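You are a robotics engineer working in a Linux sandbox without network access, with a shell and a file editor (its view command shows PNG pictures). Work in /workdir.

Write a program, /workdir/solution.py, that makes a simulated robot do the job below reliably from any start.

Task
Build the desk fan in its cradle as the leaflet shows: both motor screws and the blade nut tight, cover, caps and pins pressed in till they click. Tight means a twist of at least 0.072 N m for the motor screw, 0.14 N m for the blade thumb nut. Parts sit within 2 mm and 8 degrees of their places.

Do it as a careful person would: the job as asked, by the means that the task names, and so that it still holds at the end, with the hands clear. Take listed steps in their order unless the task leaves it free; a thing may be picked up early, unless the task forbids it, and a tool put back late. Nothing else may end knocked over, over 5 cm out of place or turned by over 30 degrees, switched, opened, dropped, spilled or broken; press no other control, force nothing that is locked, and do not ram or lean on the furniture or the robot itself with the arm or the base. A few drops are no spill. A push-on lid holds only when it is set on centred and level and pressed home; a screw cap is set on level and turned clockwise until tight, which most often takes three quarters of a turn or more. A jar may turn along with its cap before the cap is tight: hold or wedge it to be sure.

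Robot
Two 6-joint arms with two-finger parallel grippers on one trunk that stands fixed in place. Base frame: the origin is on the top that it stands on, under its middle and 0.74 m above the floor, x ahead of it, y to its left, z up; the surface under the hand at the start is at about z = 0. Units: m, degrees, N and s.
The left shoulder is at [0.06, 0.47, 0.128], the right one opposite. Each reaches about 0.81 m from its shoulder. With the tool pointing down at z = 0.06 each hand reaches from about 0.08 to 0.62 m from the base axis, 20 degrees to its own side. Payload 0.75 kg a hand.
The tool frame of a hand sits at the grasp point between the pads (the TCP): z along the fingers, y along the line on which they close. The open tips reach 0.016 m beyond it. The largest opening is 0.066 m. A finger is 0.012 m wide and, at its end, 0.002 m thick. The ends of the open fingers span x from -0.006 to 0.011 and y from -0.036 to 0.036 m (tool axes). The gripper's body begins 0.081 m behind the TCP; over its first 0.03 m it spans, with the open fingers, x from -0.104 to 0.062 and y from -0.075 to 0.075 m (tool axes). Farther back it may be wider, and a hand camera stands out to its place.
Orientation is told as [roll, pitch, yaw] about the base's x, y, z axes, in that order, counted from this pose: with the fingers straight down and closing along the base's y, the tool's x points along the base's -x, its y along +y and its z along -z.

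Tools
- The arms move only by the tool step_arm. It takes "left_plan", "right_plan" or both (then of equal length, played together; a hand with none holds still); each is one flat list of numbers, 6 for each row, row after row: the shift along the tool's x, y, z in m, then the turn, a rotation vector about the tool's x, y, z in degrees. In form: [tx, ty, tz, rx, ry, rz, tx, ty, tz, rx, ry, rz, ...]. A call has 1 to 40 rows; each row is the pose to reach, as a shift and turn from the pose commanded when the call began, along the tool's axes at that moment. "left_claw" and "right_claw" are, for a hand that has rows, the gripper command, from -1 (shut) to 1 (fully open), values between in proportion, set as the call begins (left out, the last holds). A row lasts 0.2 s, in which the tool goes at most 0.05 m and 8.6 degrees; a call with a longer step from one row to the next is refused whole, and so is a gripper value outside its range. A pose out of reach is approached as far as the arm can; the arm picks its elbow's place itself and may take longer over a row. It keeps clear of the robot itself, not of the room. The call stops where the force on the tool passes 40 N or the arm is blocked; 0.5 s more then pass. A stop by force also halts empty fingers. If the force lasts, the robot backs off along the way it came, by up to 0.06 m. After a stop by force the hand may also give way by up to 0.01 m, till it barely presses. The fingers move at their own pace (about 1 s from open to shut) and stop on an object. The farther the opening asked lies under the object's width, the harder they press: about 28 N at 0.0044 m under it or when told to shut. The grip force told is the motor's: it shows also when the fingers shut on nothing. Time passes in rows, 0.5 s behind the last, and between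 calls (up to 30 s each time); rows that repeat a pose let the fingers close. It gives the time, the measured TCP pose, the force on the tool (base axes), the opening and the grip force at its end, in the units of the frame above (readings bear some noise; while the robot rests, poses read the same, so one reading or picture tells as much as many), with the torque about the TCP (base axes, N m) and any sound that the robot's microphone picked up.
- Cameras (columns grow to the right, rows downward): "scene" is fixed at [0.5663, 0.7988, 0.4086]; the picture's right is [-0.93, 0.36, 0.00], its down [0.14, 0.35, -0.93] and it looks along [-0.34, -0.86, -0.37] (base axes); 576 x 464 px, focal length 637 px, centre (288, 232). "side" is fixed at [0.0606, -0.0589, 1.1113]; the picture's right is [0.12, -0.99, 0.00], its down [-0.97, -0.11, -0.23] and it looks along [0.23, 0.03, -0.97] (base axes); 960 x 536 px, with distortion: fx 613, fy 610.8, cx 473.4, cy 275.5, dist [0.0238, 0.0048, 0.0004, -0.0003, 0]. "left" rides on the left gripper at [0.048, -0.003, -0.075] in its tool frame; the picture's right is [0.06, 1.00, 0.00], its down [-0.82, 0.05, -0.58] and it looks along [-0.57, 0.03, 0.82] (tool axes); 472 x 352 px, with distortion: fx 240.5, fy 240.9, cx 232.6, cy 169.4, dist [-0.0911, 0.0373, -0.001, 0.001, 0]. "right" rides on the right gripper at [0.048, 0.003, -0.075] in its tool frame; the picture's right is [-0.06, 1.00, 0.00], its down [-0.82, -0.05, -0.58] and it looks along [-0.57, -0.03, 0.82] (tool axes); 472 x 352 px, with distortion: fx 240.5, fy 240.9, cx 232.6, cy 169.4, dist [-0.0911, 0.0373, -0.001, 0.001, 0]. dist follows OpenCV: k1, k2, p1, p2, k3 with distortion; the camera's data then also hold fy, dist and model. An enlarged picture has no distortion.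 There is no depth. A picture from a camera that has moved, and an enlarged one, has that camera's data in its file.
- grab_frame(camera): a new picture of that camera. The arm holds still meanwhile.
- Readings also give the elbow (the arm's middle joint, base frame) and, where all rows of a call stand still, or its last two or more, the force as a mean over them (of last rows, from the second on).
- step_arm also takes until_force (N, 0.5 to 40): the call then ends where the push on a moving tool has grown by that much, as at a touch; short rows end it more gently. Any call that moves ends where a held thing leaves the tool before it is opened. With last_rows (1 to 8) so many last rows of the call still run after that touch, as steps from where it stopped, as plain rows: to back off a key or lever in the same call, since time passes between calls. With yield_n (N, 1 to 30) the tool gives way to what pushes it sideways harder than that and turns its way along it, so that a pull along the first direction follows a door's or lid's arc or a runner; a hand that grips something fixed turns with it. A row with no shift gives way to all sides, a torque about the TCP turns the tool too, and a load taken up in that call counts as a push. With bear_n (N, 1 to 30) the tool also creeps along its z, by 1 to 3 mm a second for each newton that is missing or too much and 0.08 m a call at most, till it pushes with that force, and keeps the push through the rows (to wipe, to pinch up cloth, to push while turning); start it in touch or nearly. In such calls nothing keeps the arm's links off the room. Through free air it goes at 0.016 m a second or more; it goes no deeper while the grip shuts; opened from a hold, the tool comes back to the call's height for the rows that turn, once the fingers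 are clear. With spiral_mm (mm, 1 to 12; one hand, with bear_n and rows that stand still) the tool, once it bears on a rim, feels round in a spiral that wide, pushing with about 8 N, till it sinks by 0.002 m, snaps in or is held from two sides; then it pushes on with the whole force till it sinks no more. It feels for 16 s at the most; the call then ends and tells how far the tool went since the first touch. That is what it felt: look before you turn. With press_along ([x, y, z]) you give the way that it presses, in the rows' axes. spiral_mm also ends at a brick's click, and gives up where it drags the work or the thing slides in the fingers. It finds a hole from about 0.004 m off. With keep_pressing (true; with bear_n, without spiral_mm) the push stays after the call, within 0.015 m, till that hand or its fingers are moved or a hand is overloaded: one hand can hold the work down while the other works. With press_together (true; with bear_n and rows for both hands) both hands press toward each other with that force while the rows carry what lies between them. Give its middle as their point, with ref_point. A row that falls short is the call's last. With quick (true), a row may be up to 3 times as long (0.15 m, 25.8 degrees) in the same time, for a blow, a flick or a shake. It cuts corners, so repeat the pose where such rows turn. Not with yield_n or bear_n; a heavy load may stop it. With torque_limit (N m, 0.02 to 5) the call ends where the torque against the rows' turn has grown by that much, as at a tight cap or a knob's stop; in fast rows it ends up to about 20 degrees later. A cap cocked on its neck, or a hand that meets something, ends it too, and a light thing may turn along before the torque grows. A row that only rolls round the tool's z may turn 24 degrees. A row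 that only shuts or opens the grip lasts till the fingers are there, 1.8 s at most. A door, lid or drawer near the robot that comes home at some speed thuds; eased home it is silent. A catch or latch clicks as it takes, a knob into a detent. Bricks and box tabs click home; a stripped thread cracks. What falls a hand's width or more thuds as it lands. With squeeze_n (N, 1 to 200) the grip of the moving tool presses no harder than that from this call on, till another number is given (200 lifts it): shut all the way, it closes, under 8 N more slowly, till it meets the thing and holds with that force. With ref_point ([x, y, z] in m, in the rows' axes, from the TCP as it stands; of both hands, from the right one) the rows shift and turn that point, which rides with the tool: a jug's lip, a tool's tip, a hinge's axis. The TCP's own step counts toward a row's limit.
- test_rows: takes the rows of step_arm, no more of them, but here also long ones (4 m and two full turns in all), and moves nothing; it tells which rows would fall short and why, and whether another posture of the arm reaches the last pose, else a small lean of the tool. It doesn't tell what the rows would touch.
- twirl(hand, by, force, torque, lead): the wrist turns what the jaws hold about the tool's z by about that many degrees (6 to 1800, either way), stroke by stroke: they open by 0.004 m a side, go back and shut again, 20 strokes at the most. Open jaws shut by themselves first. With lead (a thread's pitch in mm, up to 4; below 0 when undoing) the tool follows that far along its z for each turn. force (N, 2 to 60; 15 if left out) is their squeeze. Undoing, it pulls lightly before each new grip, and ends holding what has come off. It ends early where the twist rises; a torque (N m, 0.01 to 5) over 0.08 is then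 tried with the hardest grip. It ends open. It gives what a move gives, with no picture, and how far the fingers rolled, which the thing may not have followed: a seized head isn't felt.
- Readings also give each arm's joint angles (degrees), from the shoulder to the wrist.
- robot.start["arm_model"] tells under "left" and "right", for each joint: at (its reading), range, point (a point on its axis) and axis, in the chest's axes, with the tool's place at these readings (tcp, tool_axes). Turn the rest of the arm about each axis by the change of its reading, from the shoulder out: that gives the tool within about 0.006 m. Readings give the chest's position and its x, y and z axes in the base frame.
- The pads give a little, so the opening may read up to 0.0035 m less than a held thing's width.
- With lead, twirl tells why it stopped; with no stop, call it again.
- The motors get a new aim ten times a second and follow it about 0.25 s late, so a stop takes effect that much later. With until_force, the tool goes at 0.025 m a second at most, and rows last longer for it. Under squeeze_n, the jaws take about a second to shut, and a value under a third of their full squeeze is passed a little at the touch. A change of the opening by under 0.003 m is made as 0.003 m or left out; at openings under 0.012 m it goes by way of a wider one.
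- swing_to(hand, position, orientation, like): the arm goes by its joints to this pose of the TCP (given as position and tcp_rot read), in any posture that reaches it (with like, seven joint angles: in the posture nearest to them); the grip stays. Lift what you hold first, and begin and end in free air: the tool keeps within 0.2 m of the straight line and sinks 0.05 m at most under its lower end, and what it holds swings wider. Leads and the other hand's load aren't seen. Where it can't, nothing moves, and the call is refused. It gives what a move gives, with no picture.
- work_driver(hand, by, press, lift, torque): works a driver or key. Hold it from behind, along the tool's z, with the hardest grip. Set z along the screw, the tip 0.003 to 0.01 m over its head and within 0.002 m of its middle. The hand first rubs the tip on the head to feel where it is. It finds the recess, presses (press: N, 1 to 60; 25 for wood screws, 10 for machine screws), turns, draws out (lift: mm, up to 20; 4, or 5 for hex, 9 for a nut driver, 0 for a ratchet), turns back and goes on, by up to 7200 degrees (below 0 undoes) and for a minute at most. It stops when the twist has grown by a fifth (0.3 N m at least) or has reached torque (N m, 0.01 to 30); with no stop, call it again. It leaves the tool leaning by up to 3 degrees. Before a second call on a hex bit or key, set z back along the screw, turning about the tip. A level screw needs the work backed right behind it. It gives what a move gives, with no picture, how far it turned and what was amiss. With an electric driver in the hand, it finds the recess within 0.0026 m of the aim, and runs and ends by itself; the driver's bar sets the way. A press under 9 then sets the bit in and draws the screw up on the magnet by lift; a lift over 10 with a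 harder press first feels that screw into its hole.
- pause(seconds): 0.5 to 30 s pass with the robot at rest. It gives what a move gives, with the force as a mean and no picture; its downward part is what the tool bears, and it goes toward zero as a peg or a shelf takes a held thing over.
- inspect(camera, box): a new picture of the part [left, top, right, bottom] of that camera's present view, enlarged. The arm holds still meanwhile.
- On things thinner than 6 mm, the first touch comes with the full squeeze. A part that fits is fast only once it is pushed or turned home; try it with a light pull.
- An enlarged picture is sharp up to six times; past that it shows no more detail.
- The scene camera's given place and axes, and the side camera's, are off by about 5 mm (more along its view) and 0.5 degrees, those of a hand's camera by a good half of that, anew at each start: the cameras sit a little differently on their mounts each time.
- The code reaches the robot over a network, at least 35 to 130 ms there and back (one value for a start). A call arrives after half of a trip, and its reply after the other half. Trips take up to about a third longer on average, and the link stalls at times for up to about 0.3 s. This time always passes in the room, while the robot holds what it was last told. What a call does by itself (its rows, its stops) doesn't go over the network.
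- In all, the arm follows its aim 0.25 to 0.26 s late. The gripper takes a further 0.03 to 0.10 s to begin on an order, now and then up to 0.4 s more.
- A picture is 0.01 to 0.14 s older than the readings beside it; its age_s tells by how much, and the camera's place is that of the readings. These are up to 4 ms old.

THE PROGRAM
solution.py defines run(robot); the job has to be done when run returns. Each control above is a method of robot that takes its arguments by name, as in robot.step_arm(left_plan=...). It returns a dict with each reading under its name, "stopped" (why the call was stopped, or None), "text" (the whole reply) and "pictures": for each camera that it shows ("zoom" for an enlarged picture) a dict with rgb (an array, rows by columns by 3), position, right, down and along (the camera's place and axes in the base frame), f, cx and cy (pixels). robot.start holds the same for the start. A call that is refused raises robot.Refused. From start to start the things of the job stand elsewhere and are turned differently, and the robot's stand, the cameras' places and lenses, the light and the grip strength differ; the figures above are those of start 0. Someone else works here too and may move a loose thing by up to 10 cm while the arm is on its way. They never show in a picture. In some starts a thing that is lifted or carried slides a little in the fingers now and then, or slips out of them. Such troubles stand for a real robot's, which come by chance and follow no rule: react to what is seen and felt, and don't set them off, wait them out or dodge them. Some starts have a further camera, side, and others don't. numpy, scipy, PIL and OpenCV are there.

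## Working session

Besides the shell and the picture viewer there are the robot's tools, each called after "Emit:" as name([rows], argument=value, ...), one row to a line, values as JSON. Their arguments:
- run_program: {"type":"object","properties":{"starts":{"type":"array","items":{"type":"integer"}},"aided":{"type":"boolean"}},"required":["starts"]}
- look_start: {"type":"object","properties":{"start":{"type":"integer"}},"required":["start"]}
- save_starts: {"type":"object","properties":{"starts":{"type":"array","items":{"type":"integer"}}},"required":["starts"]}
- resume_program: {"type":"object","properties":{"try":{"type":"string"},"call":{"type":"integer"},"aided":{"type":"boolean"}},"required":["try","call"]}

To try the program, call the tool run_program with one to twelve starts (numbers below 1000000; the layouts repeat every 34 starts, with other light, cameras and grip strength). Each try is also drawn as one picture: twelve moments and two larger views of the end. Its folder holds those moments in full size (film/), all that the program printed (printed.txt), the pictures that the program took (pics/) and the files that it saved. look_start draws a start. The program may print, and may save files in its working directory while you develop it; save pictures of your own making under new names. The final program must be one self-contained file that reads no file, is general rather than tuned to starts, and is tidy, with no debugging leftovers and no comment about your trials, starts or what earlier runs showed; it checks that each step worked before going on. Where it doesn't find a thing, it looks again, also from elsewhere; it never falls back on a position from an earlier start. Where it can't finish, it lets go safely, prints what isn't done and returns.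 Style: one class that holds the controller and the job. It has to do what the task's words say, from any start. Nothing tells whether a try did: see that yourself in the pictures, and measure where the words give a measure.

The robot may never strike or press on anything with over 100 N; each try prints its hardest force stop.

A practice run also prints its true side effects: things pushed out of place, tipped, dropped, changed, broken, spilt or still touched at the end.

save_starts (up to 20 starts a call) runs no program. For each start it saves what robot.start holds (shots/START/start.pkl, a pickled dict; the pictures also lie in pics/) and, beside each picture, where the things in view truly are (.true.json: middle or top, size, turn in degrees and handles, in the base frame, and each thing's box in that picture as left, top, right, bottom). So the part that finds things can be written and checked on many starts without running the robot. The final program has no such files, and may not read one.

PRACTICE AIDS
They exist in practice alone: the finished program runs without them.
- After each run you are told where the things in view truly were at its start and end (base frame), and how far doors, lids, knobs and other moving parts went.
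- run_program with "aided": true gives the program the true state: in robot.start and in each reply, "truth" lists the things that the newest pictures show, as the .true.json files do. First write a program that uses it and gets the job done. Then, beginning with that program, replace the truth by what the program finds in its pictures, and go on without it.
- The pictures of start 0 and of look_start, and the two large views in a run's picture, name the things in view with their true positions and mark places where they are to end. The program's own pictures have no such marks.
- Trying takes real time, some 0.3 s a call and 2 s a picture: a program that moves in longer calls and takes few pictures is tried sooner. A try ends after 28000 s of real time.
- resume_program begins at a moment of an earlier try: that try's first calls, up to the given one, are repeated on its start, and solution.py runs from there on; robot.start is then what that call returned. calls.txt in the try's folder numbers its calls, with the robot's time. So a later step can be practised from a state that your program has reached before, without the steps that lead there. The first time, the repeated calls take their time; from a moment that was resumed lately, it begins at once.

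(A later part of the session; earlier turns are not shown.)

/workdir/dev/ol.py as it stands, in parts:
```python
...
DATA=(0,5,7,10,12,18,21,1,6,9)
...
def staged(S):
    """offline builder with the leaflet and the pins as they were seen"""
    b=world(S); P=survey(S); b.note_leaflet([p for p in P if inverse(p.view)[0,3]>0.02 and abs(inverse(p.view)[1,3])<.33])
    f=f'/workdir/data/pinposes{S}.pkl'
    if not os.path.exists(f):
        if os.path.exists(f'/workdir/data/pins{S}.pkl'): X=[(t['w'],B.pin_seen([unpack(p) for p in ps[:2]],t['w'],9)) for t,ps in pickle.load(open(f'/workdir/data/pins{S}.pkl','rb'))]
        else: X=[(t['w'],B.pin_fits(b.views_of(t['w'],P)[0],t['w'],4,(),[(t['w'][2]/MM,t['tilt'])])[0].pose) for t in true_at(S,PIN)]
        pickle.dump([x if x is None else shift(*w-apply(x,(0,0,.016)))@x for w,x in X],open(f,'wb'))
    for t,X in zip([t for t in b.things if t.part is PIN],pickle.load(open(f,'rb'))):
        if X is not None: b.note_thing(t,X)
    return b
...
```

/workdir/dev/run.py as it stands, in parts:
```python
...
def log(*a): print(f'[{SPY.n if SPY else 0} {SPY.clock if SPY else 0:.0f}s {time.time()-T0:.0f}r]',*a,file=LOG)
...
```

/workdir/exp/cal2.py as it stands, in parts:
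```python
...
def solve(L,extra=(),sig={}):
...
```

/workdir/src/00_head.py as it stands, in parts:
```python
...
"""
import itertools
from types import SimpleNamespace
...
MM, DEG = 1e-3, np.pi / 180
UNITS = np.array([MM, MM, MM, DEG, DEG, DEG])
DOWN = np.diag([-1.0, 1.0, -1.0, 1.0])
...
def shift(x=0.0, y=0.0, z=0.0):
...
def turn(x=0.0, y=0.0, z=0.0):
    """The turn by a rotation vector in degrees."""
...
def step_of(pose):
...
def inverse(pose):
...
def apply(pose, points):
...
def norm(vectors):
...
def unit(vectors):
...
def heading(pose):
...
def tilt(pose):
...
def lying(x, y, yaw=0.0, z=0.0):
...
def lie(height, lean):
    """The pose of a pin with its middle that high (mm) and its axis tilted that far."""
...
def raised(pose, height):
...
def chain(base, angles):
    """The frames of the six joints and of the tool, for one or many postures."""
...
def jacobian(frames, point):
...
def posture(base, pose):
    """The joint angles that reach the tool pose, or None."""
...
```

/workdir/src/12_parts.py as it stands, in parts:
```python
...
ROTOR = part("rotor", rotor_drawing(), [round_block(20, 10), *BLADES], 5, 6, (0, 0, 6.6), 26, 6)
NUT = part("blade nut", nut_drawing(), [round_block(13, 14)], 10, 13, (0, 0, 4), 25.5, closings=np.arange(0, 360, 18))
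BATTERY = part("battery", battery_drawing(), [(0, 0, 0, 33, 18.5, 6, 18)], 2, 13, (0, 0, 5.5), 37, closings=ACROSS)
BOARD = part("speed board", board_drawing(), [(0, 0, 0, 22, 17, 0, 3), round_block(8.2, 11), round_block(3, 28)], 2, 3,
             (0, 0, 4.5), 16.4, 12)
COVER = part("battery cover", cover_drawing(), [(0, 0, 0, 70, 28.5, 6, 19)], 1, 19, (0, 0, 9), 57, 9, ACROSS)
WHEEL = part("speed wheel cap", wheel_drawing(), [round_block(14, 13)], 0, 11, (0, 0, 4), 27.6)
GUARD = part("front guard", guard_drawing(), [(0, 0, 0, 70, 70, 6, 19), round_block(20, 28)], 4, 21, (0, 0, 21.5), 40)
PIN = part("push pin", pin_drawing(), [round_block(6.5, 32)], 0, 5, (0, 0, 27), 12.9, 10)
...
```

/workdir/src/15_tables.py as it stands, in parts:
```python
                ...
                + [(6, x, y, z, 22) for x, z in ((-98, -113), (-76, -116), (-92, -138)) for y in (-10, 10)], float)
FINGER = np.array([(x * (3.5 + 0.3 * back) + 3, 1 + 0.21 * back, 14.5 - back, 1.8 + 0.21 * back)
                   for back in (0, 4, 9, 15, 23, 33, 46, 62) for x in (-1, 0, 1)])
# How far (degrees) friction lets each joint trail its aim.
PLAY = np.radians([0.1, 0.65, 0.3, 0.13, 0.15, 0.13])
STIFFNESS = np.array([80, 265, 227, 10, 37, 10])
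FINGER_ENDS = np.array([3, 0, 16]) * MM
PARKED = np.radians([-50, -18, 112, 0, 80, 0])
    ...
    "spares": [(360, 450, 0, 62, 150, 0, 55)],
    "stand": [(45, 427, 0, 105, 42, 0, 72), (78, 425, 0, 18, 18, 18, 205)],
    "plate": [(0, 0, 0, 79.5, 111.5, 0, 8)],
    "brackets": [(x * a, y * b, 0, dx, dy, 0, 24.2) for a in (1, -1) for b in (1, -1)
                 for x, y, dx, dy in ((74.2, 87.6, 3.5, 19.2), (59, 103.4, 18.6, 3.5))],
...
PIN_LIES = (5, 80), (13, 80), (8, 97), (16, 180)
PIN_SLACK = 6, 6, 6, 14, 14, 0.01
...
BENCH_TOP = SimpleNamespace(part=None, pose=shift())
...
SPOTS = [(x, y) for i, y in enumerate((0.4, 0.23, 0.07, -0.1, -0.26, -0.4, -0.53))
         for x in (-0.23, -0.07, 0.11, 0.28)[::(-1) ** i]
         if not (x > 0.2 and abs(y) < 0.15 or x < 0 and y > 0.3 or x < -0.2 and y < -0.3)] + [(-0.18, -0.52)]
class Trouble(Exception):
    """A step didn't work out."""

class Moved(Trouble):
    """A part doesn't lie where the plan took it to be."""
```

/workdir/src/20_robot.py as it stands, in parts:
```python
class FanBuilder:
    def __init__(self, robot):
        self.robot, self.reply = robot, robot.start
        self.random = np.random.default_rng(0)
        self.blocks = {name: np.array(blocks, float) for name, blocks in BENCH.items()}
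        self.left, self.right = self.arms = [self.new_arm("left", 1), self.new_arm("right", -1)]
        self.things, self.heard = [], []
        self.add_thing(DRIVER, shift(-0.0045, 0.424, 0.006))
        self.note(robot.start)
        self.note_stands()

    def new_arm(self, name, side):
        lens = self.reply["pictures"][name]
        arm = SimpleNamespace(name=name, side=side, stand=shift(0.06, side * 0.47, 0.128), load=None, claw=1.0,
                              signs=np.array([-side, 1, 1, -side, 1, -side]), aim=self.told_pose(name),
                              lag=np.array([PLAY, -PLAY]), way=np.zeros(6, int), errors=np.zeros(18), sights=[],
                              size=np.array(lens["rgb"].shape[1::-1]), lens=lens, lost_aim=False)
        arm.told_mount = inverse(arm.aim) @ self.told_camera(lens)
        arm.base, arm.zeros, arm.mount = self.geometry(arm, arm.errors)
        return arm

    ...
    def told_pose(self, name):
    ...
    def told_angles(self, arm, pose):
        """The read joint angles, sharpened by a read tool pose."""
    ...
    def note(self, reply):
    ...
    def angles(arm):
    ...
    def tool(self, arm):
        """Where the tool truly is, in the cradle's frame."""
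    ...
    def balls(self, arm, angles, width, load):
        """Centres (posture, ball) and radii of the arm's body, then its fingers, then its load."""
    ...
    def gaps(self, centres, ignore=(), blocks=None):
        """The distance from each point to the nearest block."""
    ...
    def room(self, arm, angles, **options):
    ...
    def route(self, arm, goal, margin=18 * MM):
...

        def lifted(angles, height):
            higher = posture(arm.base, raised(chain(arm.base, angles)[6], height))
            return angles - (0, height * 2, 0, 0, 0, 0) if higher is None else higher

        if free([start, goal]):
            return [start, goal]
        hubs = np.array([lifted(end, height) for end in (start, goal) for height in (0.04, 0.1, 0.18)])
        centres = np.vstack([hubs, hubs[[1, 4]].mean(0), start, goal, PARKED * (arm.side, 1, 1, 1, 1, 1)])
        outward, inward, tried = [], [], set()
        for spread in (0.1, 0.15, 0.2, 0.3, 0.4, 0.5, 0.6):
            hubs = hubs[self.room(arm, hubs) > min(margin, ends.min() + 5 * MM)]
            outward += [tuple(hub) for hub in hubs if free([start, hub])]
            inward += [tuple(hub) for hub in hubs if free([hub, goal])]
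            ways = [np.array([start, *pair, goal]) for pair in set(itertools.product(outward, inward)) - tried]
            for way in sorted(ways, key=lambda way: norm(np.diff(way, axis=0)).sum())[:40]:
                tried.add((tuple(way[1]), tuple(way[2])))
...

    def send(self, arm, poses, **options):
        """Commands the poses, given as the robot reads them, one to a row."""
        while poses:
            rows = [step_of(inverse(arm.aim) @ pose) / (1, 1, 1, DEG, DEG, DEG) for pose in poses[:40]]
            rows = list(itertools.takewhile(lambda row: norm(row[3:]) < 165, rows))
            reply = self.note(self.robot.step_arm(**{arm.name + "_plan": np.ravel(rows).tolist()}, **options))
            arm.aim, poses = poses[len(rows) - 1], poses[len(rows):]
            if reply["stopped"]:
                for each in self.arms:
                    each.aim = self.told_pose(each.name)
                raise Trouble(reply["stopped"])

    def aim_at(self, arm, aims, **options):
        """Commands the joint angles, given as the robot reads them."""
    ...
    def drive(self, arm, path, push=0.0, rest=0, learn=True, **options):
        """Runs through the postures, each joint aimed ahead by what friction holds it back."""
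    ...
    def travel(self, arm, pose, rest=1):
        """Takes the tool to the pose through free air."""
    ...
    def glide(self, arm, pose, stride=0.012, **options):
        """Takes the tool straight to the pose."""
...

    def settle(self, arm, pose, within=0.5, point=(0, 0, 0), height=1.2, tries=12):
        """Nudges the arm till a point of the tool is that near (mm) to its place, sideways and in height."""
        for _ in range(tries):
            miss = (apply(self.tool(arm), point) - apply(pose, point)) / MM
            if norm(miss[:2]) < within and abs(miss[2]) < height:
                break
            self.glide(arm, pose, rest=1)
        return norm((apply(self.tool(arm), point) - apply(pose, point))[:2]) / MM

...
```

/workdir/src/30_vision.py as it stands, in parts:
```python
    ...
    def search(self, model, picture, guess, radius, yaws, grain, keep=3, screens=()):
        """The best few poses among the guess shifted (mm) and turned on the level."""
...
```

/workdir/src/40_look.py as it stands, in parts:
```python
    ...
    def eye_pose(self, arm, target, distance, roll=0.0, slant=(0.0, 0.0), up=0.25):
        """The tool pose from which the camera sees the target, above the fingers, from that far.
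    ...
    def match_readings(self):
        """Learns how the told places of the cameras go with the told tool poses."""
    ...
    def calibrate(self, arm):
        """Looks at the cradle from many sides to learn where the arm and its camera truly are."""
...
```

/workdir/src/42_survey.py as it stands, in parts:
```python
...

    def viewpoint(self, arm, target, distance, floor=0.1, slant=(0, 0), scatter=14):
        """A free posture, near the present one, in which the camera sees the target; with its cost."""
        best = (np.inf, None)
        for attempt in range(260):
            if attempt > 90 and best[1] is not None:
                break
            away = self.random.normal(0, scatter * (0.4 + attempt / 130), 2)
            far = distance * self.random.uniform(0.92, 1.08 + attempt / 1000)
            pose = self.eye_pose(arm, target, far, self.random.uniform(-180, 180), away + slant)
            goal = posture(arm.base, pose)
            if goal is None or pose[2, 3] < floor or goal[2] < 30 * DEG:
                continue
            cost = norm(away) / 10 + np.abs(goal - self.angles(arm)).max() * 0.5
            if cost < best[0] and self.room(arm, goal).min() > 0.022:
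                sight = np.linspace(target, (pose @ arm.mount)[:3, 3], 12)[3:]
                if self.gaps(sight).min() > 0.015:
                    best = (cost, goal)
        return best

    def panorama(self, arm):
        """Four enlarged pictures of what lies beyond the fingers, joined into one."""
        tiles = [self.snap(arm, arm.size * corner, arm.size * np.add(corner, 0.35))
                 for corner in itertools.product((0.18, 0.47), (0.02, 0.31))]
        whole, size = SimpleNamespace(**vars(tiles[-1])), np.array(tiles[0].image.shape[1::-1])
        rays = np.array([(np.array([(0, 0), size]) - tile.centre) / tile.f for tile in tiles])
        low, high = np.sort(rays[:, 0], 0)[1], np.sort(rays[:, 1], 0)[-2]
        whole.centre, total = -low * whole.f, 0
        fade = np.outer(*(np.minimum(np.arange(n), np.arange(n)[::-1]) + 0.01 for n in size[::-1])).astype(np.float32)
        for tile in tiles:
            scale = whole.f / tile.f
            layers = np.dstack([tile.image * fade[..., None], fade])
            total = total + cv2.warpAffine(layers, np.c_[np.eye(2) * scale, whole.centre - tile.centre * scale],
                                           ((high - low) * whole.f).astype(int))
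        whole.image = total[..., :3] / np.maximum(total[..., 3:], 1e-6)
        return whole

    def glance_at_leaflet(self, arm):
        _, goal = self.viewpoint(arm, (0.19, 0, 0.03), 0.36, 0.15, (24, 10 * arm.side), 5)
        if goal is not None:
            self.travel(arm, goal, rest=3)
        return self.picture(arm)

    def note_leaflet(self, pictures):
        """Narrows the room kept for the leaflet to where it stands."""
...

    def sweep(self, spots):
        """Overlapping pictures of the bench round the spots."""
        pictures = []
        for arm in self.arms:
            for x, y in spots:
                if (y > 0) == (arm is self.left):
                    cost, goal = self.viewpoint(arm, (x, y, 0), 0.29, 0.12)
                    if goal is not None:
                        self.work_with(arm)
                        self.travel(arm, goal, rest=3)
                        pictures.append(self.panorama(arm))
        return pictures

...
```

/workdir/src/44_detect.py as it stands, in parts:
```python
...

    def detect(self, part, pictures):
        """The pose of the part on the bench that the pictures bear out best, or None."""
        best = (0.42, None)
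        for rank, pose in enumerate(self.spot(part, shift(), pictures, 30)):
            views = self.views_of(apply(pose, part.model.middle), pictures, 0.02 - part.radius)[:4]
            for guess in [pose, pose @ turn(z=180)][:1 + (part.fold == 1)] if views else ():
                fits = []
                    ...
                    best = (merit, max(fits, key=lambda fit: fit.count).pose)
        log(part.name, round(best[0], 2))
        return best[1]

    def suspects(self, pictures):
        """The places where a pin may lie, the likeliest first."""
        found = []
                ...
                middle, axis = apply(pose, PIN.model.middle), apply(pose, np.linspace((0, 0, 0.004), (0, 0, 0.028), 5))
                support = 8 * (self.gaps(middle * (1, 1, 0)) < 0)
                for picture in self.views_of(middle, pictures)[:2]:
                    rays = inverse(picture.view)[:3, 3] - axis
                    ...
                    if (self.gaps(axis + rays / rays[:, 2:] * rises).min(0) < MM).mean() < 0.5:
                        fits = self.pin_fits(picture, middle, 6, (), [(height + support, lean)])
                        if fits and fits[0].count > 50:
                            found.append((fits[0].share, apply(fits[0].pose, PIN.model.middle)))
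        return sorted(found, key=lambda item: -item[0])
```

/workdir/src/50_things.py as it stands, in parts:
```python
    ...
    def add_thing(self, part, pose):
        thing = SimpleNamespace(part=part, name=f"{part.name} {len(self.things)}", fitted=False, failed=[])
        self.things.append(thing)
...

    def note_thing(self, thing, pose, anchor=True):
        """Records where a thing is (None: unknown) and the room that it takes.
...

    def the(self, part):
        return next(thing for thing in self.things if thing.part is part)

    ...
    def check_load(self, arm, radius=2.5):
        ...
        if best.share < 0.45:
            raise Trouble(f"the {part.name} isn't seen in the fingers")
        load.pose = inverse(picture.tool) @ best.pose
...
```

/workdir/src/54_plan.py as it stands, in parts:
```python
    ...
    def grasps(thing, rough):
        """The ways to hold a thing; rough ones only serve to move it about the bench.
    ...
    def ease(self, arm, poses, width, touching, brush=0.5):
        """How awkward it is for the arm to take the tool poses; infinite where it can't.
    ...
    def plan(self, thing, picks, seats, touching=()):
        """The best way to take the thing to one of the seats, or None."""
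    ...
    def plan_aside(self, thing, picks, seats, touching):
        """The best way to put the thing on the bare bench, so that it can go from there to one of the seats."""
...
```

```bash
cd /workdir; python3 - <<'E'
s=open('src/15_tables.py').read()
a=s.index('FINGER = np.array('); b=s.index('# How far (degrees) friction')
s=s[:a]+'''FINGER = np.array([(x, 1 + 0.28 * back, 15 - back, 1 + 0.19 * back) for back in (0, 3, 7, 12, 19, 28, 40, 55)
                   for x in np.linspace(-1.9 - 0.21 * back, 6.9 + 0.12 * back, 3)])
'''+s[b:]
s=s.replace("(45, 427, 0, 105, 42, 0, 72)","(37.5, 423.5, 0, 98, 36, 0, 70)")
s=s.replace('''

class Moved(Trouble):
    """A part doesn't lie where the plan took it to be."""
''','')
open('src/15_tables.py','w').write(s)

s=open('src/20_robot.py').read()
s=s.replace('''            reply = self.note(self.robot.step_arm(**{arm.name + "_plan": np.ravel(rows).tolist()}, **options))
            arm.aim, poses = poses[len(rows) - 1], poses[len(rows):]
            if reply["stopped"]:
                for each in self.arms:
                    each.aim = self.told_pose(each.name)
                raise Trouble(reply["stopped"])
''','''            self.step(arm, np.ravel(rows).tolist(), **options)
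            arm.aim, poses = poses[len(rows) - 1], poses[len(rows):]
''')
s=s.replace('''    def send(self, arm, poses, **options):''','''    def step(self, arm, rows, **options):
        try:
            stopped = self.note(self.robot.step_arm(**{arm.name + "_plan": rows}, **options))["stopped"]
        except self.robot.Refused as refusal:
            raise Trouble(f"a move was refused: {refusal}") from refusal
        if stopped:
            for each in self.arms:
                each.aim = self.told_pose(each.name)
            raise Trouble(stopped)

    def send(self, arm, poses, **options):''')
a=s.index('    def settle(')
s=s[:a]+'''    def settle(self, arm, pose, within=0.5, point=FINGER_ENDS, height=1.2, tries=10):
        """Nudges the arm till a point of the tool is that near (mm) to its place, sideways and in height."""
        lag = arm.lag.copy()
        for attempt in range(tries + 1):
            miss = (apply(self.tool(arm), point) - apply(pose, point)) / MM
            if attempt > 2 and norm(miss) > 6:
                arm.lag = lag
                raise Trouble(f"something holds the {arm.name} arm back")
            if norm(miss[:2]) < within and abs(miss[2]) < height or attempt == tries:
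                return norm(miss[:2])
            self.glide(arm, pose, rest=1)

    def roll(self, arm, angle, stride=23, rest=0, sink=0.0, **options):
        """Turns the last joint alone, clockwise as seen from behind; returns how far it trails (degrees)."""
        shares = np.linspace(0, 1, int(abs(angle) / stride) + 2)[1:].tolist() + [1] * rest
        self.send(arm, [arm.aim @ turn(z=angle * share) @ shift(z=sink * share) for share in shares], **options)
        return np.degrees(self.told_angles(arm, arm.aim)[5] - arm.read[5])

    def set_claw(self, arm, width):
        self.step(arm, [0.0] * 6, **{arm.name + "_claw": float(np.clip(width / 0.033 - 1, -1, 1))})

    def park(self, arm):
        if np.abs(self.angles(arm) - arm.parked).max() > 4 * DEG:
            self.travel(arm, arm.parked, rest=0)

    def pushing(self, arm, point, force):
        """The joint offsets that make the arm push down at a point with that force."""
        return -force * jacobian(chain(arm.base, self.angles(arm)), point)[2] / STIFFNESS

    def relax(self, arm):
        """Aims the arm at where it is, so that it pushes no more."""
        self.drive(arm, [self.angles(arm)], push=arm.lag[arm.way, range(6)] - arm.lag.mean(0), rest=1, learn=False)

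    def press(self, arm, goal, point, forces, rest=3):
        """Pushes down with each force in turn, keeping the tool plumb with the goal; yields after each.

        point: where it pushes, in the tool's frame. What it yields is how far (mm) that is above its goal.
        """
        def height():
            return apply(self.tool(arm), point)[2] - apply(goal, point)[2]

        trim = np.zeros(6)
        for force in forces:
            plumb = posture(arm.base, raised(goal, height()))
            if plumb is None:
                raise Trouble(f"out of the {arm.name} arm's reach")
            trim = np.clip(trim + 0.7 * (plumb - self.angles(arm)), -1.5 * DEG, 1.5 * DEG)
            push = self.pushing(arm, apply(goal, point), force)
            friction = arm.lag.mean(0) + np.array([0, -1, -1, 0, 0, 0]) * np.sign(push) * PLAY
            self.aim_at(arm, [plumb - arm.zeros - friction + push + trim] * (1 + rest))
            yield height() / MM
'''
s=s.replace("load=None, claw=1.0,\n","load=None,\n").replace("lens=lens, lost_aim=False)","lens=lens,\n                              parked=PARKED * (side, 1, 1, 1, 1, 1))")
s=s.replace("start, goal, PARKED * (arm.side, 1, 1, 1, 1, 1)])","start, goal, arm.parked])")
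s=s.replace('''        self.add_thing(DRIVER, shift(-0.0045, 0.424, 0.006))
''','''        self.add_thing(DRIVER, shift(-0.0045, 0.424, 0.006))
''')
open('src/20_robot.py','w').write(s)

s=open('src/42_survey.py').read()
a=s.index('    def sweep(')
s=s[:a]+'''    def sweep(self, spots):
        """Overlapping pictures of the bench round the spots."""
        pictures = []
        for arm in self.arms:
            for x, y in spots:
                if (y > 0) == (arm is self.left) and self.go_and_see(arm, (x, y, 0), 0.29, 0.12):
                    pictures.append(self.panorama(arm))
        return pictures
'''
s=s.replace('''    def glance_at_leaflet(self, arm):
        _, goal = self.viewpoint(arm, (0.19, 0, 0.03), 0.36, 0.15, (24, 10 * arm.side), 5)
        if goal is not None:
            self.travel(arm, goal, rest=3)
        return self.picture(arm)

''','')
a=s.index('    def viewpoint('); b=s.index('    def panorama(')
s=s[:a]+'''    def go_and_see(self, arm, target, distance, floor, slant=(0, 0), scatter=14):
        """Takes the arm to a free posture in which its camera sees the target; tells whether there was one.

        floor: the least height of the tool. scatter: how far (degrees) the slant may stray.
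        """
        self.park(self.other(arm))
        best = (np.inf, None)
        for attempt in range(260):
            if attempt > 90 and best[1] is not None:
                break
            away = self.random.normal(0, scatter * (0.4 + attempt / 130), 2)
            far = distance * self.random.uniform(0.92, 1.08 + attempt / 1000)
            pose = self.eye_pose(arm, target, far, self.random.uniform(-180, 180), away + slant)
            goal = posture(arm.base, pose)
            if goal is None or pose[2, 3] < floor or goal[2] < 30 * DEG:
                continue
            cost = norm(away) / 10 + np.abs(goal - self.angles(arm)).max() * 0.5
            if cost < best[0] and self.room(arm, goal).min() > 0.022:
                sight = np.linspace(target, (pose @ arm.mount)[:3, 3], 12)[4:]
                if self.gaps(sight).min() > 0.012:
                    best = (cost, goal)
        if best[1] is not None:
            self.travel(arm, best[1], rest=3)
        return best[1] is not None

    def nearer(self, point):
        """Both arms, the one nearer to the point first."""
        return sorted(self.arms, key=lambda arm: norm(arm.base[:2, 3] - point[:2]))

'''+s[b:]
open('src/42_survey.py','w').write(s)

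s=open('src/44_detect.py').read()
s=s.replace('''    def detect(self, part, pictures):''','''    def detect(self, part, pictures, least=0.42):''').replace("best = (0.42, None)","best = (least, None)").replace("        log(part.name, round(best[0], 2))\n","")
s=s.replace('''                support = 8 * (self.gaps(middle * (1, 1, 0)) < 0)
''','''                on_something = self.gaps(middle * (1, 1, 0)) < 4 * MM
                lies = [(height + 8 * (self.gaps(middle * (1, 1, 0)) < 0), lean)]
''').replace("self.pin_fits(picture, middle, 6, (), [(height + support, lean)])","self.pin_fits(picture, middle, 6, lies)").replace("found.append((fits[0].share, ","found.append((fits[0].share - 0.22 * on_something, ")
open('src/44_detect.py','w').write(s)

s=open('src/50_things.py').read()
a=s.index('    def the(')
s=s[:a]+'''    def all_of(self, part):
        return [thing for thing in self.things if thing.part is part]

    def the(self, part):
        return self.all_of(part)[0]

    @staticmethod
    def middle(thing):
        return apply(thing.pose, thing.part.model.middle)

    def screens(self, arm, thing):
        """The other things that may hide some of the thing from the arm's camera."""
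        screens = [(CRADLE, shift())] * (thing.part in (PIN, SCREW))
        for other in self.things:
            if arm.load is not None and other is arm.load.thing:
                if other is not thing:
                    screens.append((other.part.model, self.tool(arm) @ arm.load.pose))
            elif other is not thing and other.name in self.blocks:
                apart = norm(other.pose[:2, 3] - thing.pose[:2, 3])
                if apart < other.part.radius + thing.part.radius + 0.03:
                    screens.append((other.part.model, other.pose))
        return screens

    def close_up(self, arm, part, pose, margin):
        return self.picture(arm, apply(pose, part.balls[:, :3]), margin + part.balls[:, 3].max() / MM)

    @staticmethod
    def slack(part, aside, up, lean, spin):
        return aside, aside, up, lean, lean, spin if part.fold else 0.01

    def locate(self, arm, thing, radius, askew=False):
        """Fits a thing in a new picture; it is sought that far (mm) from where it was.

        askew: whether it may also be higher or lower, or tilted.
        """
        part, screens, upright = thing.part, self.screens(arm, thing), tilt(thing.pose) < 30
        picture = self.close_up(arm, part, thing.pose, radius + 3)
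        guesses = [thing.pose]
        if radius > 3:
            yaws = (0,) if upright and not part.fold else (-5, 0, 5)
            guesses += self.search(part.model, picture, thing.pose, radius, yaws, 1, 2, screens)
        slack = self.slack(part, 8, *(3, 4) if askew else (1.5, 0.4), 8) if upright else (1, 8, 8, 10, 2, 0.01)
        fits = [self.fit(part.model, [picture], guess, slack, 2 + askew, screens,
                         raised(guess, thing.height - apply(guess, part.model.middle)[2])) for guess in guesses]
        best = max(fits, key=lambda fit: fit.count)
        if best.share > 0.55 and best.count > 25:
            self.note_thing(thing, best.pose, askew)
            return True
        return False

    def look_at(self, thing, askew=False):
        """Takes a camera to where the thing was; returns the arm that then sees it, or None."""
        middle = self.middle(thing)
        for arm in self.nearer(middle):
            if self.go_and_see(arm, middle, 0.14 + thing.part.radius, middle[2] + 0.05, scatter=10):
                return arm if self.locate(arm, thing, 12, askew) else None
        return None

    def check_load(self, arm):
        """Fits the held thing in a new picture; tells whether it was seen."""
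        load, part = arm.load, arm.load.part
        if not self.holds(arm):
            raise Trouble(f"the {part.name} isn't held")
        picture = self.close_up(arm, part, self.tool(arm) @ load.pose, 7)
        pivot, slack = picture.tool @ shift(*FINGER_ENDS), self.slack(part, 2, 1.5, 3, 3)
        near = [(0, 0, lean) for lean in (0, 5, -5)]
        far = [slid for slid in itertools.product((0, 4, -4), (0, 4, -3), (0, 12, -12, 24, -24)) if any(slid)]
        for slides, least in ((near, 0.6), (near + far, 0.45)):
            fits = []
            for x, z, lean in slides:
                moved = pivot @ shift(x * MM, 0, z * MM) @ turn(y=lean) @ shift(*-FINGER_ENDS)
                prior = picture.tool @ load.taken if (x, z, lean) in near else None
                fit = self.fit(part.model, [picture], moved @ load.pose, slack, 2.5, prior=prior)
                fits.append((fit.count * fit.share * (1 if prior is not None else 0.8), prior is None, fit))
            _, slid, best = max(fits, key=lambda item: item[0])
            if best.share > least and best.count > 20:
                load.pose = inverse(picture.tool) @ best.pose
                if slid or norm(step_of(inverse(load.taken) @ load.pose) / UNITS / slack) > 2.5:
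                    load.taken = load.pose
                return True
        return False

    @staticmethod
    def holds(arm):
        return arm.load.width - min(5 * MM, arm.load.width / 2) < arm.width < arm.load.width + 3.5 * MM

    # ------------------------------------------------------------- searching

    def pin_fits(self, picture, middle, radius, lies=PIN_LIES):
        """The best few fits of a pin that lies any way round near a point."""
        guesses, screens = [], [(CRADLE, shift())]
        for height, lean in lies:
            yaws = range(0, 360, 8) if lean < 180 else (0,)
            guesses += self.search(PIN.model, picture, shift(*middle[:2]) @ lie(height, lean), radius, yaws, 1, 2)
        fits = [self.fit(PIN.model, [picture], guess, PIN_SLACK, 2.5, screens) for guess in guesses]
        return sorted(fits, key=lambda fit: -fit.count)[:3]

    def pin_seen(self, pictures, middle, radius):
        """The pose of the pin that all the pictures show near a point, or None."""
        best, screens = (0.7, None), [(CRADLE, shift())]
        for rough in [fit for picture in pictures for fit in self.pin_fits(picture, middle, radius)]:
            fits = [rough] * len(pictures)
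            for reach in (3, 1):
                fits = [self.fit(PIN.model, [picture], fit.pose, PIN_SLACK, reach, screens) for picture, fit in zip(pictures, fits)]
            apart = step_of(inverse(fits[0].pose) @ fits[-1].pose)[3:5]
            share = sum(fit.count for fit in fits) / (sum(fit.shown for fit in fits) + 10) - max(norm(apart) / DEG - 8, 0) / 100
            if share > best[0]:
                best = (share, [(picture, fit) for picture, fit in zip(pictures, fits) if fit.count > 30])
        if not best[1]:
            return None
        middles = np.array([apply(fit.pose, PIN.model.middle) for _, fit in best[1]])
        rays = unit(middles - [inverse(picture.view)[:3, 3] for picture, _ in best[1]])
        weights = np.eye(3) - 0.9 * rays[:, :, None] * rays[:, None]
        middle = np.linalg.solve(weights.sum(0), np.einsum("nij,nj->i", weights, middles))
        x, y, z = unit(sum(fit.pose[:3, 2] for _, fit in best[1]))
        height, lean = middle[2] / MM, np.degrees(np.arccos(z))
        height, lean = next((flat for flat in PIN_LIES if abs(flat[0] - height) < 2.6 and abs(flat[1] - lean) < 4
                             and (flat[0] != 13 or self.gaps(middle * (1, 1, 0), blocks=self.blocks["plate"]) < 0)
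                             and flat[0] != 8), (height - 0.7, lean))
        return lying(*middle[:2], np.degrees(np.arctan2(y, x))) @ lie(height, lean)

    def examine(self, middle, radius=10):
        """Finds out from two sides how a pin lies near a point; None if there is none."""
        for arm in self.nearer(middle):
            pictures = [self.picture(arm, [middle], radius + 19) for slant in ((12, 22), (12, -22))
                        if self.go_and_see(arm, middle, 0.15, 0.06, slant, 7)]
            if pictures:
                return self.pin_seen(pictures, middle, radius)
        return None

    def find_pins(self, pictures):
        """Gives a place to the pins that have none, as far as the pictures lead to them."""
        tried = []
        for merit, middle in self.suspects(pictures):
            lost = [pin for pin in self.all_of(PIN) if pin.pose is None]
            known = [self.middle(pin) for pin in self.all_of(PIN) if pin.pose is not None]
            if not lost or merit < 0.42 or len(tried) == 10:
                break
            if all(norm(middle[:2] - other[:2]) > 0.012 for other in known + tried):
                tried.append(middle)
                pose = self.examine(middle)
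                if pose is not None and all(norm(apply(pose, PIN.model.middle) - other) > 0.006 for other in known):
                    self.note_thing(lost[0], pose)

    def find(self, thing):
        """Looks for a thing where it was last, then round about, then all over the bench."""
        rounds = [SPOTS, [(x + 0.06, y - 0.07) for x, y in SPOTS]]
        if thing.pose is not None:
            x, y, _ = middle = self.middle(thing)
            if thing.part is PIN:
                self.note_thing(thing, None)
                self.note_thing(thing, self.examine(middle * (1, 1, 0) + (0, 0, 0.006)))
            elif not self.look_at(thing, True):
                self.note_thing(thing, None)
            rounds = [[(x, y)], [(x + 0.08 * a, y + 0.08 * b) for a, b in CORNERS]] + rounds
        for spots in rounds:
            if thing.pose is None and thing.part is PIN:
                others = [pin for pin in self.all_of(PIN) if pin.pose is None and pin is not thing]
                self.find_pins(self.sweep(spots))
                found = next((pin for pin in others if pin.pose is not None), None)
                if thing.pose is None and found:
                    self.note_thing(thing, found.pose)
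                    self.note_thing(found, None)
            elif thing.pose is None:
                self.note_thing(thing, self.detect(thing.part, self.sweep(spots), 0.42 if len(spots) > 4 else 0.55))
                if thing.pose is not None and not self.look_at(thing):
                    self.note_thing(thing, None)
        if thing.pose is None:
            raise Trouble(f"the {thing.part.name} wasn't found")
'''
open('src/50_things.py','w').write(s)
E
cat > src/55_handle.py <<'E'

    # -------------------------------------------------------------- handling

    def pick(self, arm, thing, grasp):
        """Takes the thing up, steered by the camera."""
        part = thing.part
        self.park(self.other(arm))
        self.set_claw(arm, grasp.opening)
        depth = max(self.blocks[thing.name][:, 6].max() * MM - apply(thing.pose @ grasp.pose, FINGER_ENDS)[2], 0)
        thing.failed.append(thing.pose @ grasp.pose)
        self.travel(arm, thing.pose @ grasp.pose @ shift(z=-depth - 0.035), rest=2)
        if not self.locate(arm, thing, 10):
            raise Trouble(f"the {part.name} isn't where it was")
        self.glide(arm, thing.pose @ grasp.pose @ shift(z=-0.018), rest=2)
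        if not self.locate(arm, thing, 2) and not self.locate(arm, thing, 6):
            raise Trouble(f"the {part.name} isn't where it was")
        goal = thing.pose @ grasp.pose
        self.settle(arm, goal @ shift(z=-0.011), 0.6 if part is ROTOR else 0.9, height=2)
        lag = arm.lag.copy()
        self.glide(arm, goal, 0.004, rest=2)
        if part is not ROTOR:
            self.settle(arm, goal, 0.9, height=0.7, tries=3)
        arm.lag = lag
        self.set_claw(arm, 0)
        pose = inverse(self.tool(arm)) @ goal @ inverse(grasp.held)
        pose[1, 3] -= apply(pose @ grasp.held, FINGER_ENDS)[1]
        arm.load = SimpleNamespace(thing=thing, part=part, pose=pose, taken=pose, width=grasp.width, home=self.tool(arm) @ pose)
        if grasp.rough and part is PIN and 3 * MM < arm.width < 15 * MM:
            arm.load.width = arm.width
        if not self.holds(arm):
            arm.load = None
            self.set_claw(arm, grasp.opening)
            raise Trouble(f"the fingers missed the {part.name}")
        del self.blocks[thing.name]
        self.glide(arm, raised(self.tool(arm), 0.078 if part is DRIVER else 0.022), 0.005, rest=1)
        if not self.check_load(arm) and not grasp.rough:
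            raise Trouble(f"the {part.name} isn't seen in the fingers")
        thing.failed.pop()

    def lower(self, arm, seat, entry):
        """Lowers the held thing onto the seat till it gets there or stops; returns how far (mm) it stays above."""
        load = arm.load
        push = self.pushing(arm, seat[:3, 3], 3)
        for stage in np.linspace(entry + 2, 0, int(entry / (20 if entry > 30 else 6)) + 2)[1:]:
            self.glide(arm, raised(seat, stage * MM) @ inverse(load.pose), 0.003, rest=2, push=push, learn=False)
            height = ((self.tool(arm) @ load.pose)[2, 3] - seat[2, 3]) / MM
            if height > stage + 2.5:
                break
        return height

    def insert(self, arm, guide, place, entry, proud=np.inf):
        """Takes the held thing to its place in the guide's frame.

        entry: how far (mm) above its place it first meets something. proud: how far above it may stay.
        """
        load = arm.load

        def goal(height):
            return raised(guide.pose @ place, height * MM) @ inverse(load.pose)

        self.travel(arm, goal(entry + 22), rest=2)
        for attempt in range(7):
            for height in (entry + 8, entry + 2)[attempt > 0:]:
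                self.check_load(arm)
                if guide.part is not None:
                    self.locate(arm, guide, 2)
                self.glide(arm, goal(height), 0.006, rest=2)
            nudge = shift(*apply(turn(z=137.5 * attempt), (0.75 * MM * np.sqrt(max(attempt - 1, 0)), 0, 0)))
            self.settle(arm, nudge @ goal(entry + 2), 0.45 if proud < np.inf else 1.5, load.pose[:3, 3], 1.0)
            if self.lower(arm, nudge @ guide.pose @ place, entry) < proud:
                return
            self.relax(arm)
            self.glide(arm, goal(entry + 7), 0.004, rest=2, learn=False)
        raise Trouble(f"the {load.part.name} doesn't go in")

    def let_go(self, arm, back=0.03):
        load = arm.load
        self.relax(arm)
        self.note_thing(load.thing, self.tool(arm) @ load.pose)
        arm.load = None
        self.set_claw(arm, load.width + (4 if load.part is BATTERY else 24 if load.part is DRIVER else 7) * MM)
        self.glide(arm, self.tool(arm) @ shift(z=-back), 0.006, rest=2)

    def put_down(self, arm, seat):
        """Sets the held thing down where it came from, or on the bare bench."""
        thing = arm.load.thing
        entry = {DRIVER.name: 68, SCREW.name: 10}.get(thing.part.name, 3)
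        self.insert(arm, BENCH_TOP, seat, entry, 6 if entry > 3 else np.inf)
        self.let_go(arm, 0.09 if thing.part is DRIVER else 0.03)
        self.note_thing(thing, seat)

    def set_aside(self, thing, seats=(), touching=(), neighbours=True):
        """Moves a thing to the open bench, first making room for the fingers if there is none."""
        picks = self.picks(thing, True)
        if not picks and neighbours:
            loose = [other for other in self.things if other is not thing and other.name in self.blocks
                     and not other.fitted and other.part not in (DRIVER, SCREW)]
            for other in sorted(loose, key=lambda other: self.gaps(self.middle(thing), blocks=self.blocks[other.name]))[:3]:
                if self.picks(thing, True, ignore=[other.name]) and self.picks(other, True):
                    return self.persist(other, self.set_aside, other, neighbours=False)
        way = self.plan_aside(thing, picks, seats, touching) if picks else None
        if way is None:
            return self.shove(thing)
        self.pick(way.arm, thing, way.grasp)
        self.put_down(way.arm, way.seat)
        if thing.part is PIN:
            self.find(thing)

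    def shove(self, thing):
        raise Trouble(f"the fingers can't get at the {thing.part.name}")

    def fetch(self, thing, seats, touching):
        """Takes the thing up in a way that suits one of the seats, by way of the open bench if need be."""
        for relays in range(5):
            way = self.plan(thing, self.picks(thing), seats, touching)
            if way is not None and (way.cost < 24 or relays or thing.part in (SCREW, DRIVER)):
                self.pick(way.arm, thing, way.grasp)
                return way
            self.set_aside(thing, seats, touching)
        raise Trouble(f"no way to take the {thing.part.name} to its place")

    def thumb(self, arm, thing, top, since):
        """Presses on the top (mm) of a thing with shut fingers till it snaps in; tells whether it did."""
        spot, near = apply(thing.pose, (0, 0, top * MM)), [other.name for other in self.things if other.fitted] + [thing.name]
        ways = [(each, lying(*spot[:2], yaw, spot[2]) @ DOWN @ shift(*-FINGER_ENDS)) for each in self.arms for yaw in range(0, 360, 30)]
        arm, goal = min(ways, key=lambda way: self.ease(way[0], [way[1], raised(way[1], 0.03)], 0, near) + 4 * (way[0] is not arm))
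        self.park(self.other(arm))
        self.set_claw(arm, 0)
        self.travel(arm, raised(goal, 0.025), rest=2)
        if self.locate(arm, thing, 2):
            goal = shift(*apply(thing.pose, (0, 0, top * MM)) - spot) @ goal
        self.settle(arm, raised(goal, 0.005), 0.8)
        for height in self.press(arm, goal, FINGER_ENDS, range(3, 29, 2)):
            if self.sounded("snap", since):
                break
        self.relax(arm)
        self.glide(arm, raised(self.tool(arm), 0.03), 0.006, rest=2)
        return self.sounded("snap", since)

    def sounded(self, sound, since):
        return any(sound in heard for heard in self.heard[since:])

    # -------------------------------------------------------------- recovery

    def recover(self):
        """Frees both hands and lifts them clear, after a step went wrong."""
        for arm in self.arms:
            if arm.load is not None and not self.holds(arm):
                thing, last = arm.load.thing, self.tool(arm) @ arm.load.pose
                self.note_thing(thing, raised(last, arm.load.home[2, 3] - last[2, 3]))
                arm.load = None
            if self.room(arm, self.angles(arm)) < 0.02:
                self.relax(arm)
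                if arm.load is None:
                    self.set_claw(arm, arm.width + 5 * MM)
                    self.glide(arm, self.tool(arm) @ shift(z=-0.03), 0.006, learn=False)
                with contextlib.suppress(Trouble):
                    self.glide(arm, raised(self.tool(arm), 0.03), 0.006, learn=False)
        for arm in self.arms:
            if arm.load is not None:
                self.park(self.other(arm))
                self.put_down(arm, arm.load.home)

    def persist(self, thing, step, *arguments, **options):
        """Does a step with a thing; if that goes wrong, looks for the thing afresh and tries again."""
        for attempt in range(6):
            try:
                if attempt:
                    self.recover()
                if thing is not None and (attempt or thing.pose is None):
                    self.find(thing)
                return step(*arguments, **options)
            except Trouble as trouble:
                print(f"{self.reply['clock']:.0f} s: {trouble}")
                if attempt == 5:
                    raise
E
cat > src/60_job.py <<'E'

    # ------------------------------------------------------------------- job

    def prepare(self):
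        """Calibrates both arms and finds the leaflet."""
        self.park(self.right)
        self.match_readings()
        pictures = []
        for arm in self.arms:
            self.park(self.other(arm))
            self.calibrate(arm)
            self.go_and_see(arm, (0.19, 0, 0.03), 0.36, 0.15, (24, 10 * arm.side), 5)
            pictures.append(self.picture(arm))
        self.note_leaflet(pictures)

    def survey(self):
        """Finds the parts."""
        pictures = self.sweep(SPOTS)
        for part in (HOUSING, GUARD, COVER, ROTOR, MOTOR, BATTERY, BOARD, HUB, NUT, WHEEL):
            self.add_thing(part, self.detect(part, pictures))
        for y in (0.1, 0.06):
            self.add_thing(SCREW, shift(0.13305, y, 0.021))
        for _ in range(4):
            self.add_thing(PIN, None)
        self.find_pins(pictures)

    def clear_up(self):
        """Takes stray pins out of the cradle and off other parts."""
        def in_the_way(pin):
            points = apply(pin.pose, np.linspace((0, 0, 0), (0, 0, 0.03), 6)) * (1, 1, 0)
            if self.gaps(points, blocks=HOUSING.blocks).min() < 8 * MM:
                return True
            parts = [self.blocks[thing.name] for thing in self.things if thing.part is not PIN and thing.pose is not None]
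            return self.gaps(points, blocks=np.vstack(parts)).min() < 0 and bool(self.picks(pin, True))

        def clear(pin):
            if in_the_way(pin):
                self.set_aside(pin, holes)
            if in_the_way(pin):
                raise Trouble("a push pin is still in the way")

        holes = [shift(0.058 * a, 0.029 + 0.058 * b, 0.05) @ turn(z=yaw) for a, b in CORNERS[2:] for yaw in range(0, 360, 30)]
        for pin in self.all_of(PIN):
            if pin.pose is not None:
                self.persist(pin, clear, pin)

    def mount(self, thing, guide, spots, entry, proud):
        """Takes a thing to one of the spots (mm) on the guide and checks that it sits there."""
        fold = thing.part.fold
        yaws = np.arange(0, 360, 360 / (fold if fold in range(1, 6) else 18))
        seats = [guide.pose @ shift(*np.array(spot) * MM) @ turn(z=yaw) for spot in spots for yaw in yaws]
        fan = [other.name for other in self.things if other.fitted and other.part is not PIN]
        before = guide.pose
        way = self.fetch(thing, seats, fan + ["plate", "brackets"])
        place = inverse(before) @ way.seat
        self.insert(way.arm, guide, place, entry, proud)
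        return way.arm, place

    def sits(self, arm, thing, guide, place, proud):
        """Checks that a thing that was let go is at its place, or at most that far (mm) above."""
        if not self.locate(arm, thing, 4, True):
            arm = self.look_at(thing, True)
            if arm is None:
                raise Trouble(f"the {thing.part.name} isn't seen at its place")
        if guide.part is not None:
            self.locate(arm, guide, 2)
        x, y, z = apply(inverse(guide.pose @ place), self.middle(thing)) / MM - thing.part.model.middle / MM
        slim = thing.part.radius < 0.016
        if np.hypot(x, y) > 3 or z > proud + 1 + 2 * slim or tilt(thing.pose) > (14 if slim else 4):
            raise Trouble(f"the {thing.part.name} doesn't sit at its place")
        self.note_thing(thing, guide.pose @ place if thing.part not in (HOUSING, MOTOR) else
                        lying(*thing.pose[:2, 3], heading(thing.pose), (guide.pose @ place)[2, 3]))

    def fit_in(self, thing, guide, spots, entry, proud, top=None, deeper=0.0):
        """Puts a thing in its place. With a top (mm), it is then pressed there till it snaps in, that much deeper."""
        since = len(self.heard)
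        arm, place = self.mount(thing, guide, spots, entry, proud)
        self.let_go(arm)
        self.sits(arm, thing, guide, place, proud)
        if top is not None and not self.sounded("snap", since):
            if not any(self.thumb(arm, thing, top, since) for _ in range(2)):
                raise Trouble(f"the {thing.part.name} doesn't snap in")
        self.note_thing(thing, raised(thing.pose, -deeper * MM))
        thing.fitted = True

    def put(self, thing, *arguments, **options):
        self.persist(thing, self.fit_in, thing, *arguments, **options)

    def hold_down(self, arm):
        """Presses shut fingers on the floor of the battery bay, so that the driver's magnet can't lift the fan."""
        spot = apply(self.the(HOUSING).pose, (0.008, -0.05, 0.042))
        outward = lying(*spot[:2], np.degrees(np.arctan2(*(spot - arm.base[:3, 3])[1::-1])), spot[2])
        goal = outward @ turn(y=-28) @ turn(z=-150) @ DOWN @ shift(*-FINGER_ENDS)
        self.set_claw(arm, 0)
        self.travel(arm, goal @ shift(z=-0.03), rest=1)
        self.glide(arm, goal, 0.005, rest=2)
        list(self.press(arm, goal, FINGER_ENDS, (3, 5)))

    def drive_screw(self, arm, screw):
        """Sets the driver's bit in the screw and presses, which runs it, till its clutch clicks."""
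        load, motor = arm.load, self.the(MOTOR)
        place = inverse(motor.pose) @ screw.pose @ shift(z=0.0175)

        def goal(height):
            x, y, z = head = (motor.pose @ place)[:3, 3]
            yaw = np.degrees(np.arctan2(*(head - arm.base[:3, 3])[1::-1]))
            return lying(x, y, yaw, z + height * MM) @ inverse(load.pose)

        self.travel(arm, goal(25), rest=3)
        for attempt in range(5):
            self.check_load(arm)
            nudge = shift(*apply(turn(z=137.5 * attempt), (MM * np.sqrt(attempt), 0, 0)))
            self.glide(arm, nudge @ goal(4), 0.005, rest=2)
            self.settle(arm, nudge @ goal(3), 0.4, load.pose[:3, 3], 1)
            self.glide(arm, nudge @ goal(-3), 0.003, rest=2, push=self.pushing(arm, screw.pose[:3, 3], 2), learn=False)
            since, heights = len(self.heard), []
            for height in self.press(arm, nudge @ goal(-3), load.pose[:3, 3], np.linspace(9, 17, 12), 4):
                heights.append(height)
                if self.sounded("click", since) or len(heights) > 5 and heights[-5] - height < 0.7:
                    break
            self.check_load(arm)
            self.relax(arm)
            start = self.tool(arm)
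            self.glide(arm, raised(start, 0.014), 0.002, rest=1, learn=False)
            self.glide(arm, raised(start, 0.034), 0.006, rest=2)
            if self.sounded("click", since) and height < -3:
                self.note_thing(screw, raised(screw.pose, -4.5 * MM))
                screw.tight = True
                return
        raise Trouble("a motor screw doesn't come tight")

    def drive_screws(self):
        driver, (arm, helper) = self.the(DRIVER), self.arms
        self.pick(arm, driver, self.grasps(driver, False)[0])
        arm.load.home = lying(*apply(arm.load.home, (0, 0, 0.066))[:2], 0, driver.pose[2, 3])
        self.glide(arm, shift(-0.02) @ self.tool(arm), 0.005, rest=1)
        self.hold_down(helper)
        for screw in self.all_of(SCREW):
            if not screw.tight:
                self.drive_screw(arm, screw)
        self.relax(helper)
        self.glide(helper, self.tool(helper) @ shift(z=-0.035), learn=False)
        self.park(helper)
        self.put_down(arm, arm.load.home)

    def shaft(self):
        """Where the motor's shaft stands in the housing (mm)."""
        housing, motor = self.the(HOUSING), self.the(MOTOR)
        arm = self.look_at(motor)
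        if arm is None or not self.locate(arm, housing, 2):
            raise Trouble("the motor isn't seen in the housing")
        return apply(inverse(housing.pose), apply(motor.pose, (0, 0, 0.025)))[:2] / MM

    def screw_nut(self, shaft):
        """Sets the nut on the shaft and turns it down, stroke by stroke, till it is tight."""
        nut, housing = self.the(NUT), self.the(HOUSING)
        fan = [thing.name for thing in self.things if thing.fitted]
        seats = [housing.pose @ shift(*shaft * MM, 0.0451) @ turn(z=yaw) for yaw in range(0, 360, 30)]
        way = self.fetch(nut, seats, fan)
        arm, wound = way.arm, np.degrees(posture(way.arm.base, way.seat @ way.grasp.held)[5]) + 145
        self.insert(arm, housing, inverse(housing.pose) @ way.seat @ turn(z=wound), 4, 2.5)
        axis, ends = self.tool(arm) @ arm.load.pose, FINGER_ENDS * (0, 0, 1)
        self.note_thing(nut, axis)
        arm.load = None
        for stroke in range(12):
            list(self.press(arm, self.tool(arm), ends, (2,), 1))
            try:
                self.roll(arm, 145 - np.degrees(self.angles(arm)[5]), sink=MM, torque_limit=0.1)
            except Trouble as stop:
                if "torque" in str(stop) and stroke > 3 and self.tighten(arm):
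                    break
            self.set_claw(arm, 0.036)
            self.roll(arm, -145 - np.degrees(self.angles(arm)[5]))
            goal = lying(*axis[:2, 3], heading(self.tool(arm) @ DOWN), housing.pose[2, 3] + 0.0441) @ DOWN @ shift(*-ends)
            self.settle(arm, goal, 0.7, ends, 1.5, 5)
            self.set_claw(arm, 0)
            if not 0.02 < arm.width < 0.028:
                raise Trouble("the blade nut isn't on the shaft")
        else:
            raise Trouble("the blade nut doesn't come tight")
        self.relax(arm)
        self.set_claw(arm, 0.038)
        self.glide(arm, raised(self.tool(arm), 0.03), 0.006, rest=2)
        self.note_thing(nut, housing.pose @ shift(*shaft * MM, 0.0401) @ turn(z=heading(self.tool(arm))))
        nut.fitted = True

    def tighten(self, arm):
        """Turns the nut on slowly; tells whether the wrist's spring then bears well over the twist that is asked."""
        for _ in range(12):
            if np.degrees(self.angles(arm)[5]) > 158:
                break
            if self.roll(arm, 3, 2, 1) > 2.6:
                return True
        return False

    def steps(self):
        """Does the job; yields the name of each step before it begins."""
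        yield "finding the cradle and the parts"
        self.persist(None, self.prepare)
        self.survey()
        housing, motor, guard = self.the(HOUSING), self.the(MOTOR), self.the(GUARD)
        yield "clearing the cradle"
        self.clear_up()
        yield "housing"
        self.put(housing, BENCH_TOP, [(0, 0, 8)], 16.2, 3)
        yield "motor"
        self.put(motor, housing, [(0, 29, 3)], 12.1, 3)
        yield "motor screws"
        for screw, x in zip(self.all_of(SCREW), (26, -26)):
            self.put(screw, motor, [(x, 0, 13)], 8.4, 2.5)
        self.persist(None, self.drive_screws)
        shaft = self.persist(None, self.shaft)
        yield "rotor"
        self.put(self.the(ROTOR), housing, [(*shaft, 30.1)], 19, 3)
        yield "blade nut"
        self.persist(self.the(NUT), self.screw_nut, shaft)
        yield "battery"
        self.put(self.the(BATTERY), housing, [(-30.5, -72, 38.5)], 7, 3)
        yield "speed board"
        self.put(self.the(BOARD), housing, [(38, -72, 42)], 5, 2.5)
        yield "battery cover"
        self.put(self.the(COVER), housing, [(0, -70.5, 41)], 13, 4, top=19)
        yield "speed wheel cap"
        self.put(self.the(WHEEL), housing, [(38, -72, 61.5)], 10, 5.5, top=13)
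        yield "front guard"
        self.put(guard, housing, [(0, 29, 41)], 6, 3)
        yield "push pins"
        holes = [(58.2 * a, 58.2 * b, 1.5) for a, b in CORNERS]
        for pin in self.all_of(PIN):
            self.put(pin, guard, holes, 17.5, 5, top=32, deeper=6)
            holes.remove(min(holes, key=lambda hole: norm(apply(guard.pose, np.array(hole) * MM) - pin.pose[:3, 3])))
        yield "hub cap"
        self.put(self.the(HUB), guard, [(0, 0, 25)], 3, 3.5, top=11)
E
sed -i 's/^import itertools/import contextlib\nimport itertools/' src/00_head.py
sed -i 's/fitted=False, failed=\[\])/fitted=False, tight=False, failed=[])/' src/50_things.py
python3 - <<'E'
s=open('/workdir/dev/ol.py').read()
s=s.replace("t['w'],4,(),[","t['w'],4,[")
open('/workdir/dev/ol.py','w').write(s)
E
dev/py <<'E'
for S in DATA:
    b=staged(S); t0=time.time(); out=[]
    for t in b.things[1:]:
        if t.part is SCREW or b.picks(t): continue
        p=b.picks(t,True)
        out.append(f"{t.name.split()[-2]}{np.round(apply(t.pose,t.part.model.middle)/MM).astype(int).tolist()}:{len(p)}"+(f' c{p[0][0]:.0f} w{p[0][2].width/MM:.0f} l{180-tilt(t.pose@p[0][2].pose):.0f}' if p else ''))
    print(S,f'{time.time()-t0:.0f}s',*out)
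E
```

```text
0 2s pin[122, -56, 11]:3 c9 w13 l10
5 2s
7 1s
10 2s battery[175, 401, 18]:24 c5 w37 l30 pin[136, -79, 11]:10 c13 w5 l10
12 2s pin[146, -290, 9]:0
18 2s
21 2s pin[60, 73, 13]:16 c13 w5 l0
1 2s pin[99, 14, 5]:116 c2 w5 l0
6 2s pin[229, -316, 5]:44 c5 w13 l0 nut[281, 266, 8]:0
9 2s battery[303, 250, 18]:0 pin[102, -5, 5]:52 c4 w5 l0
```

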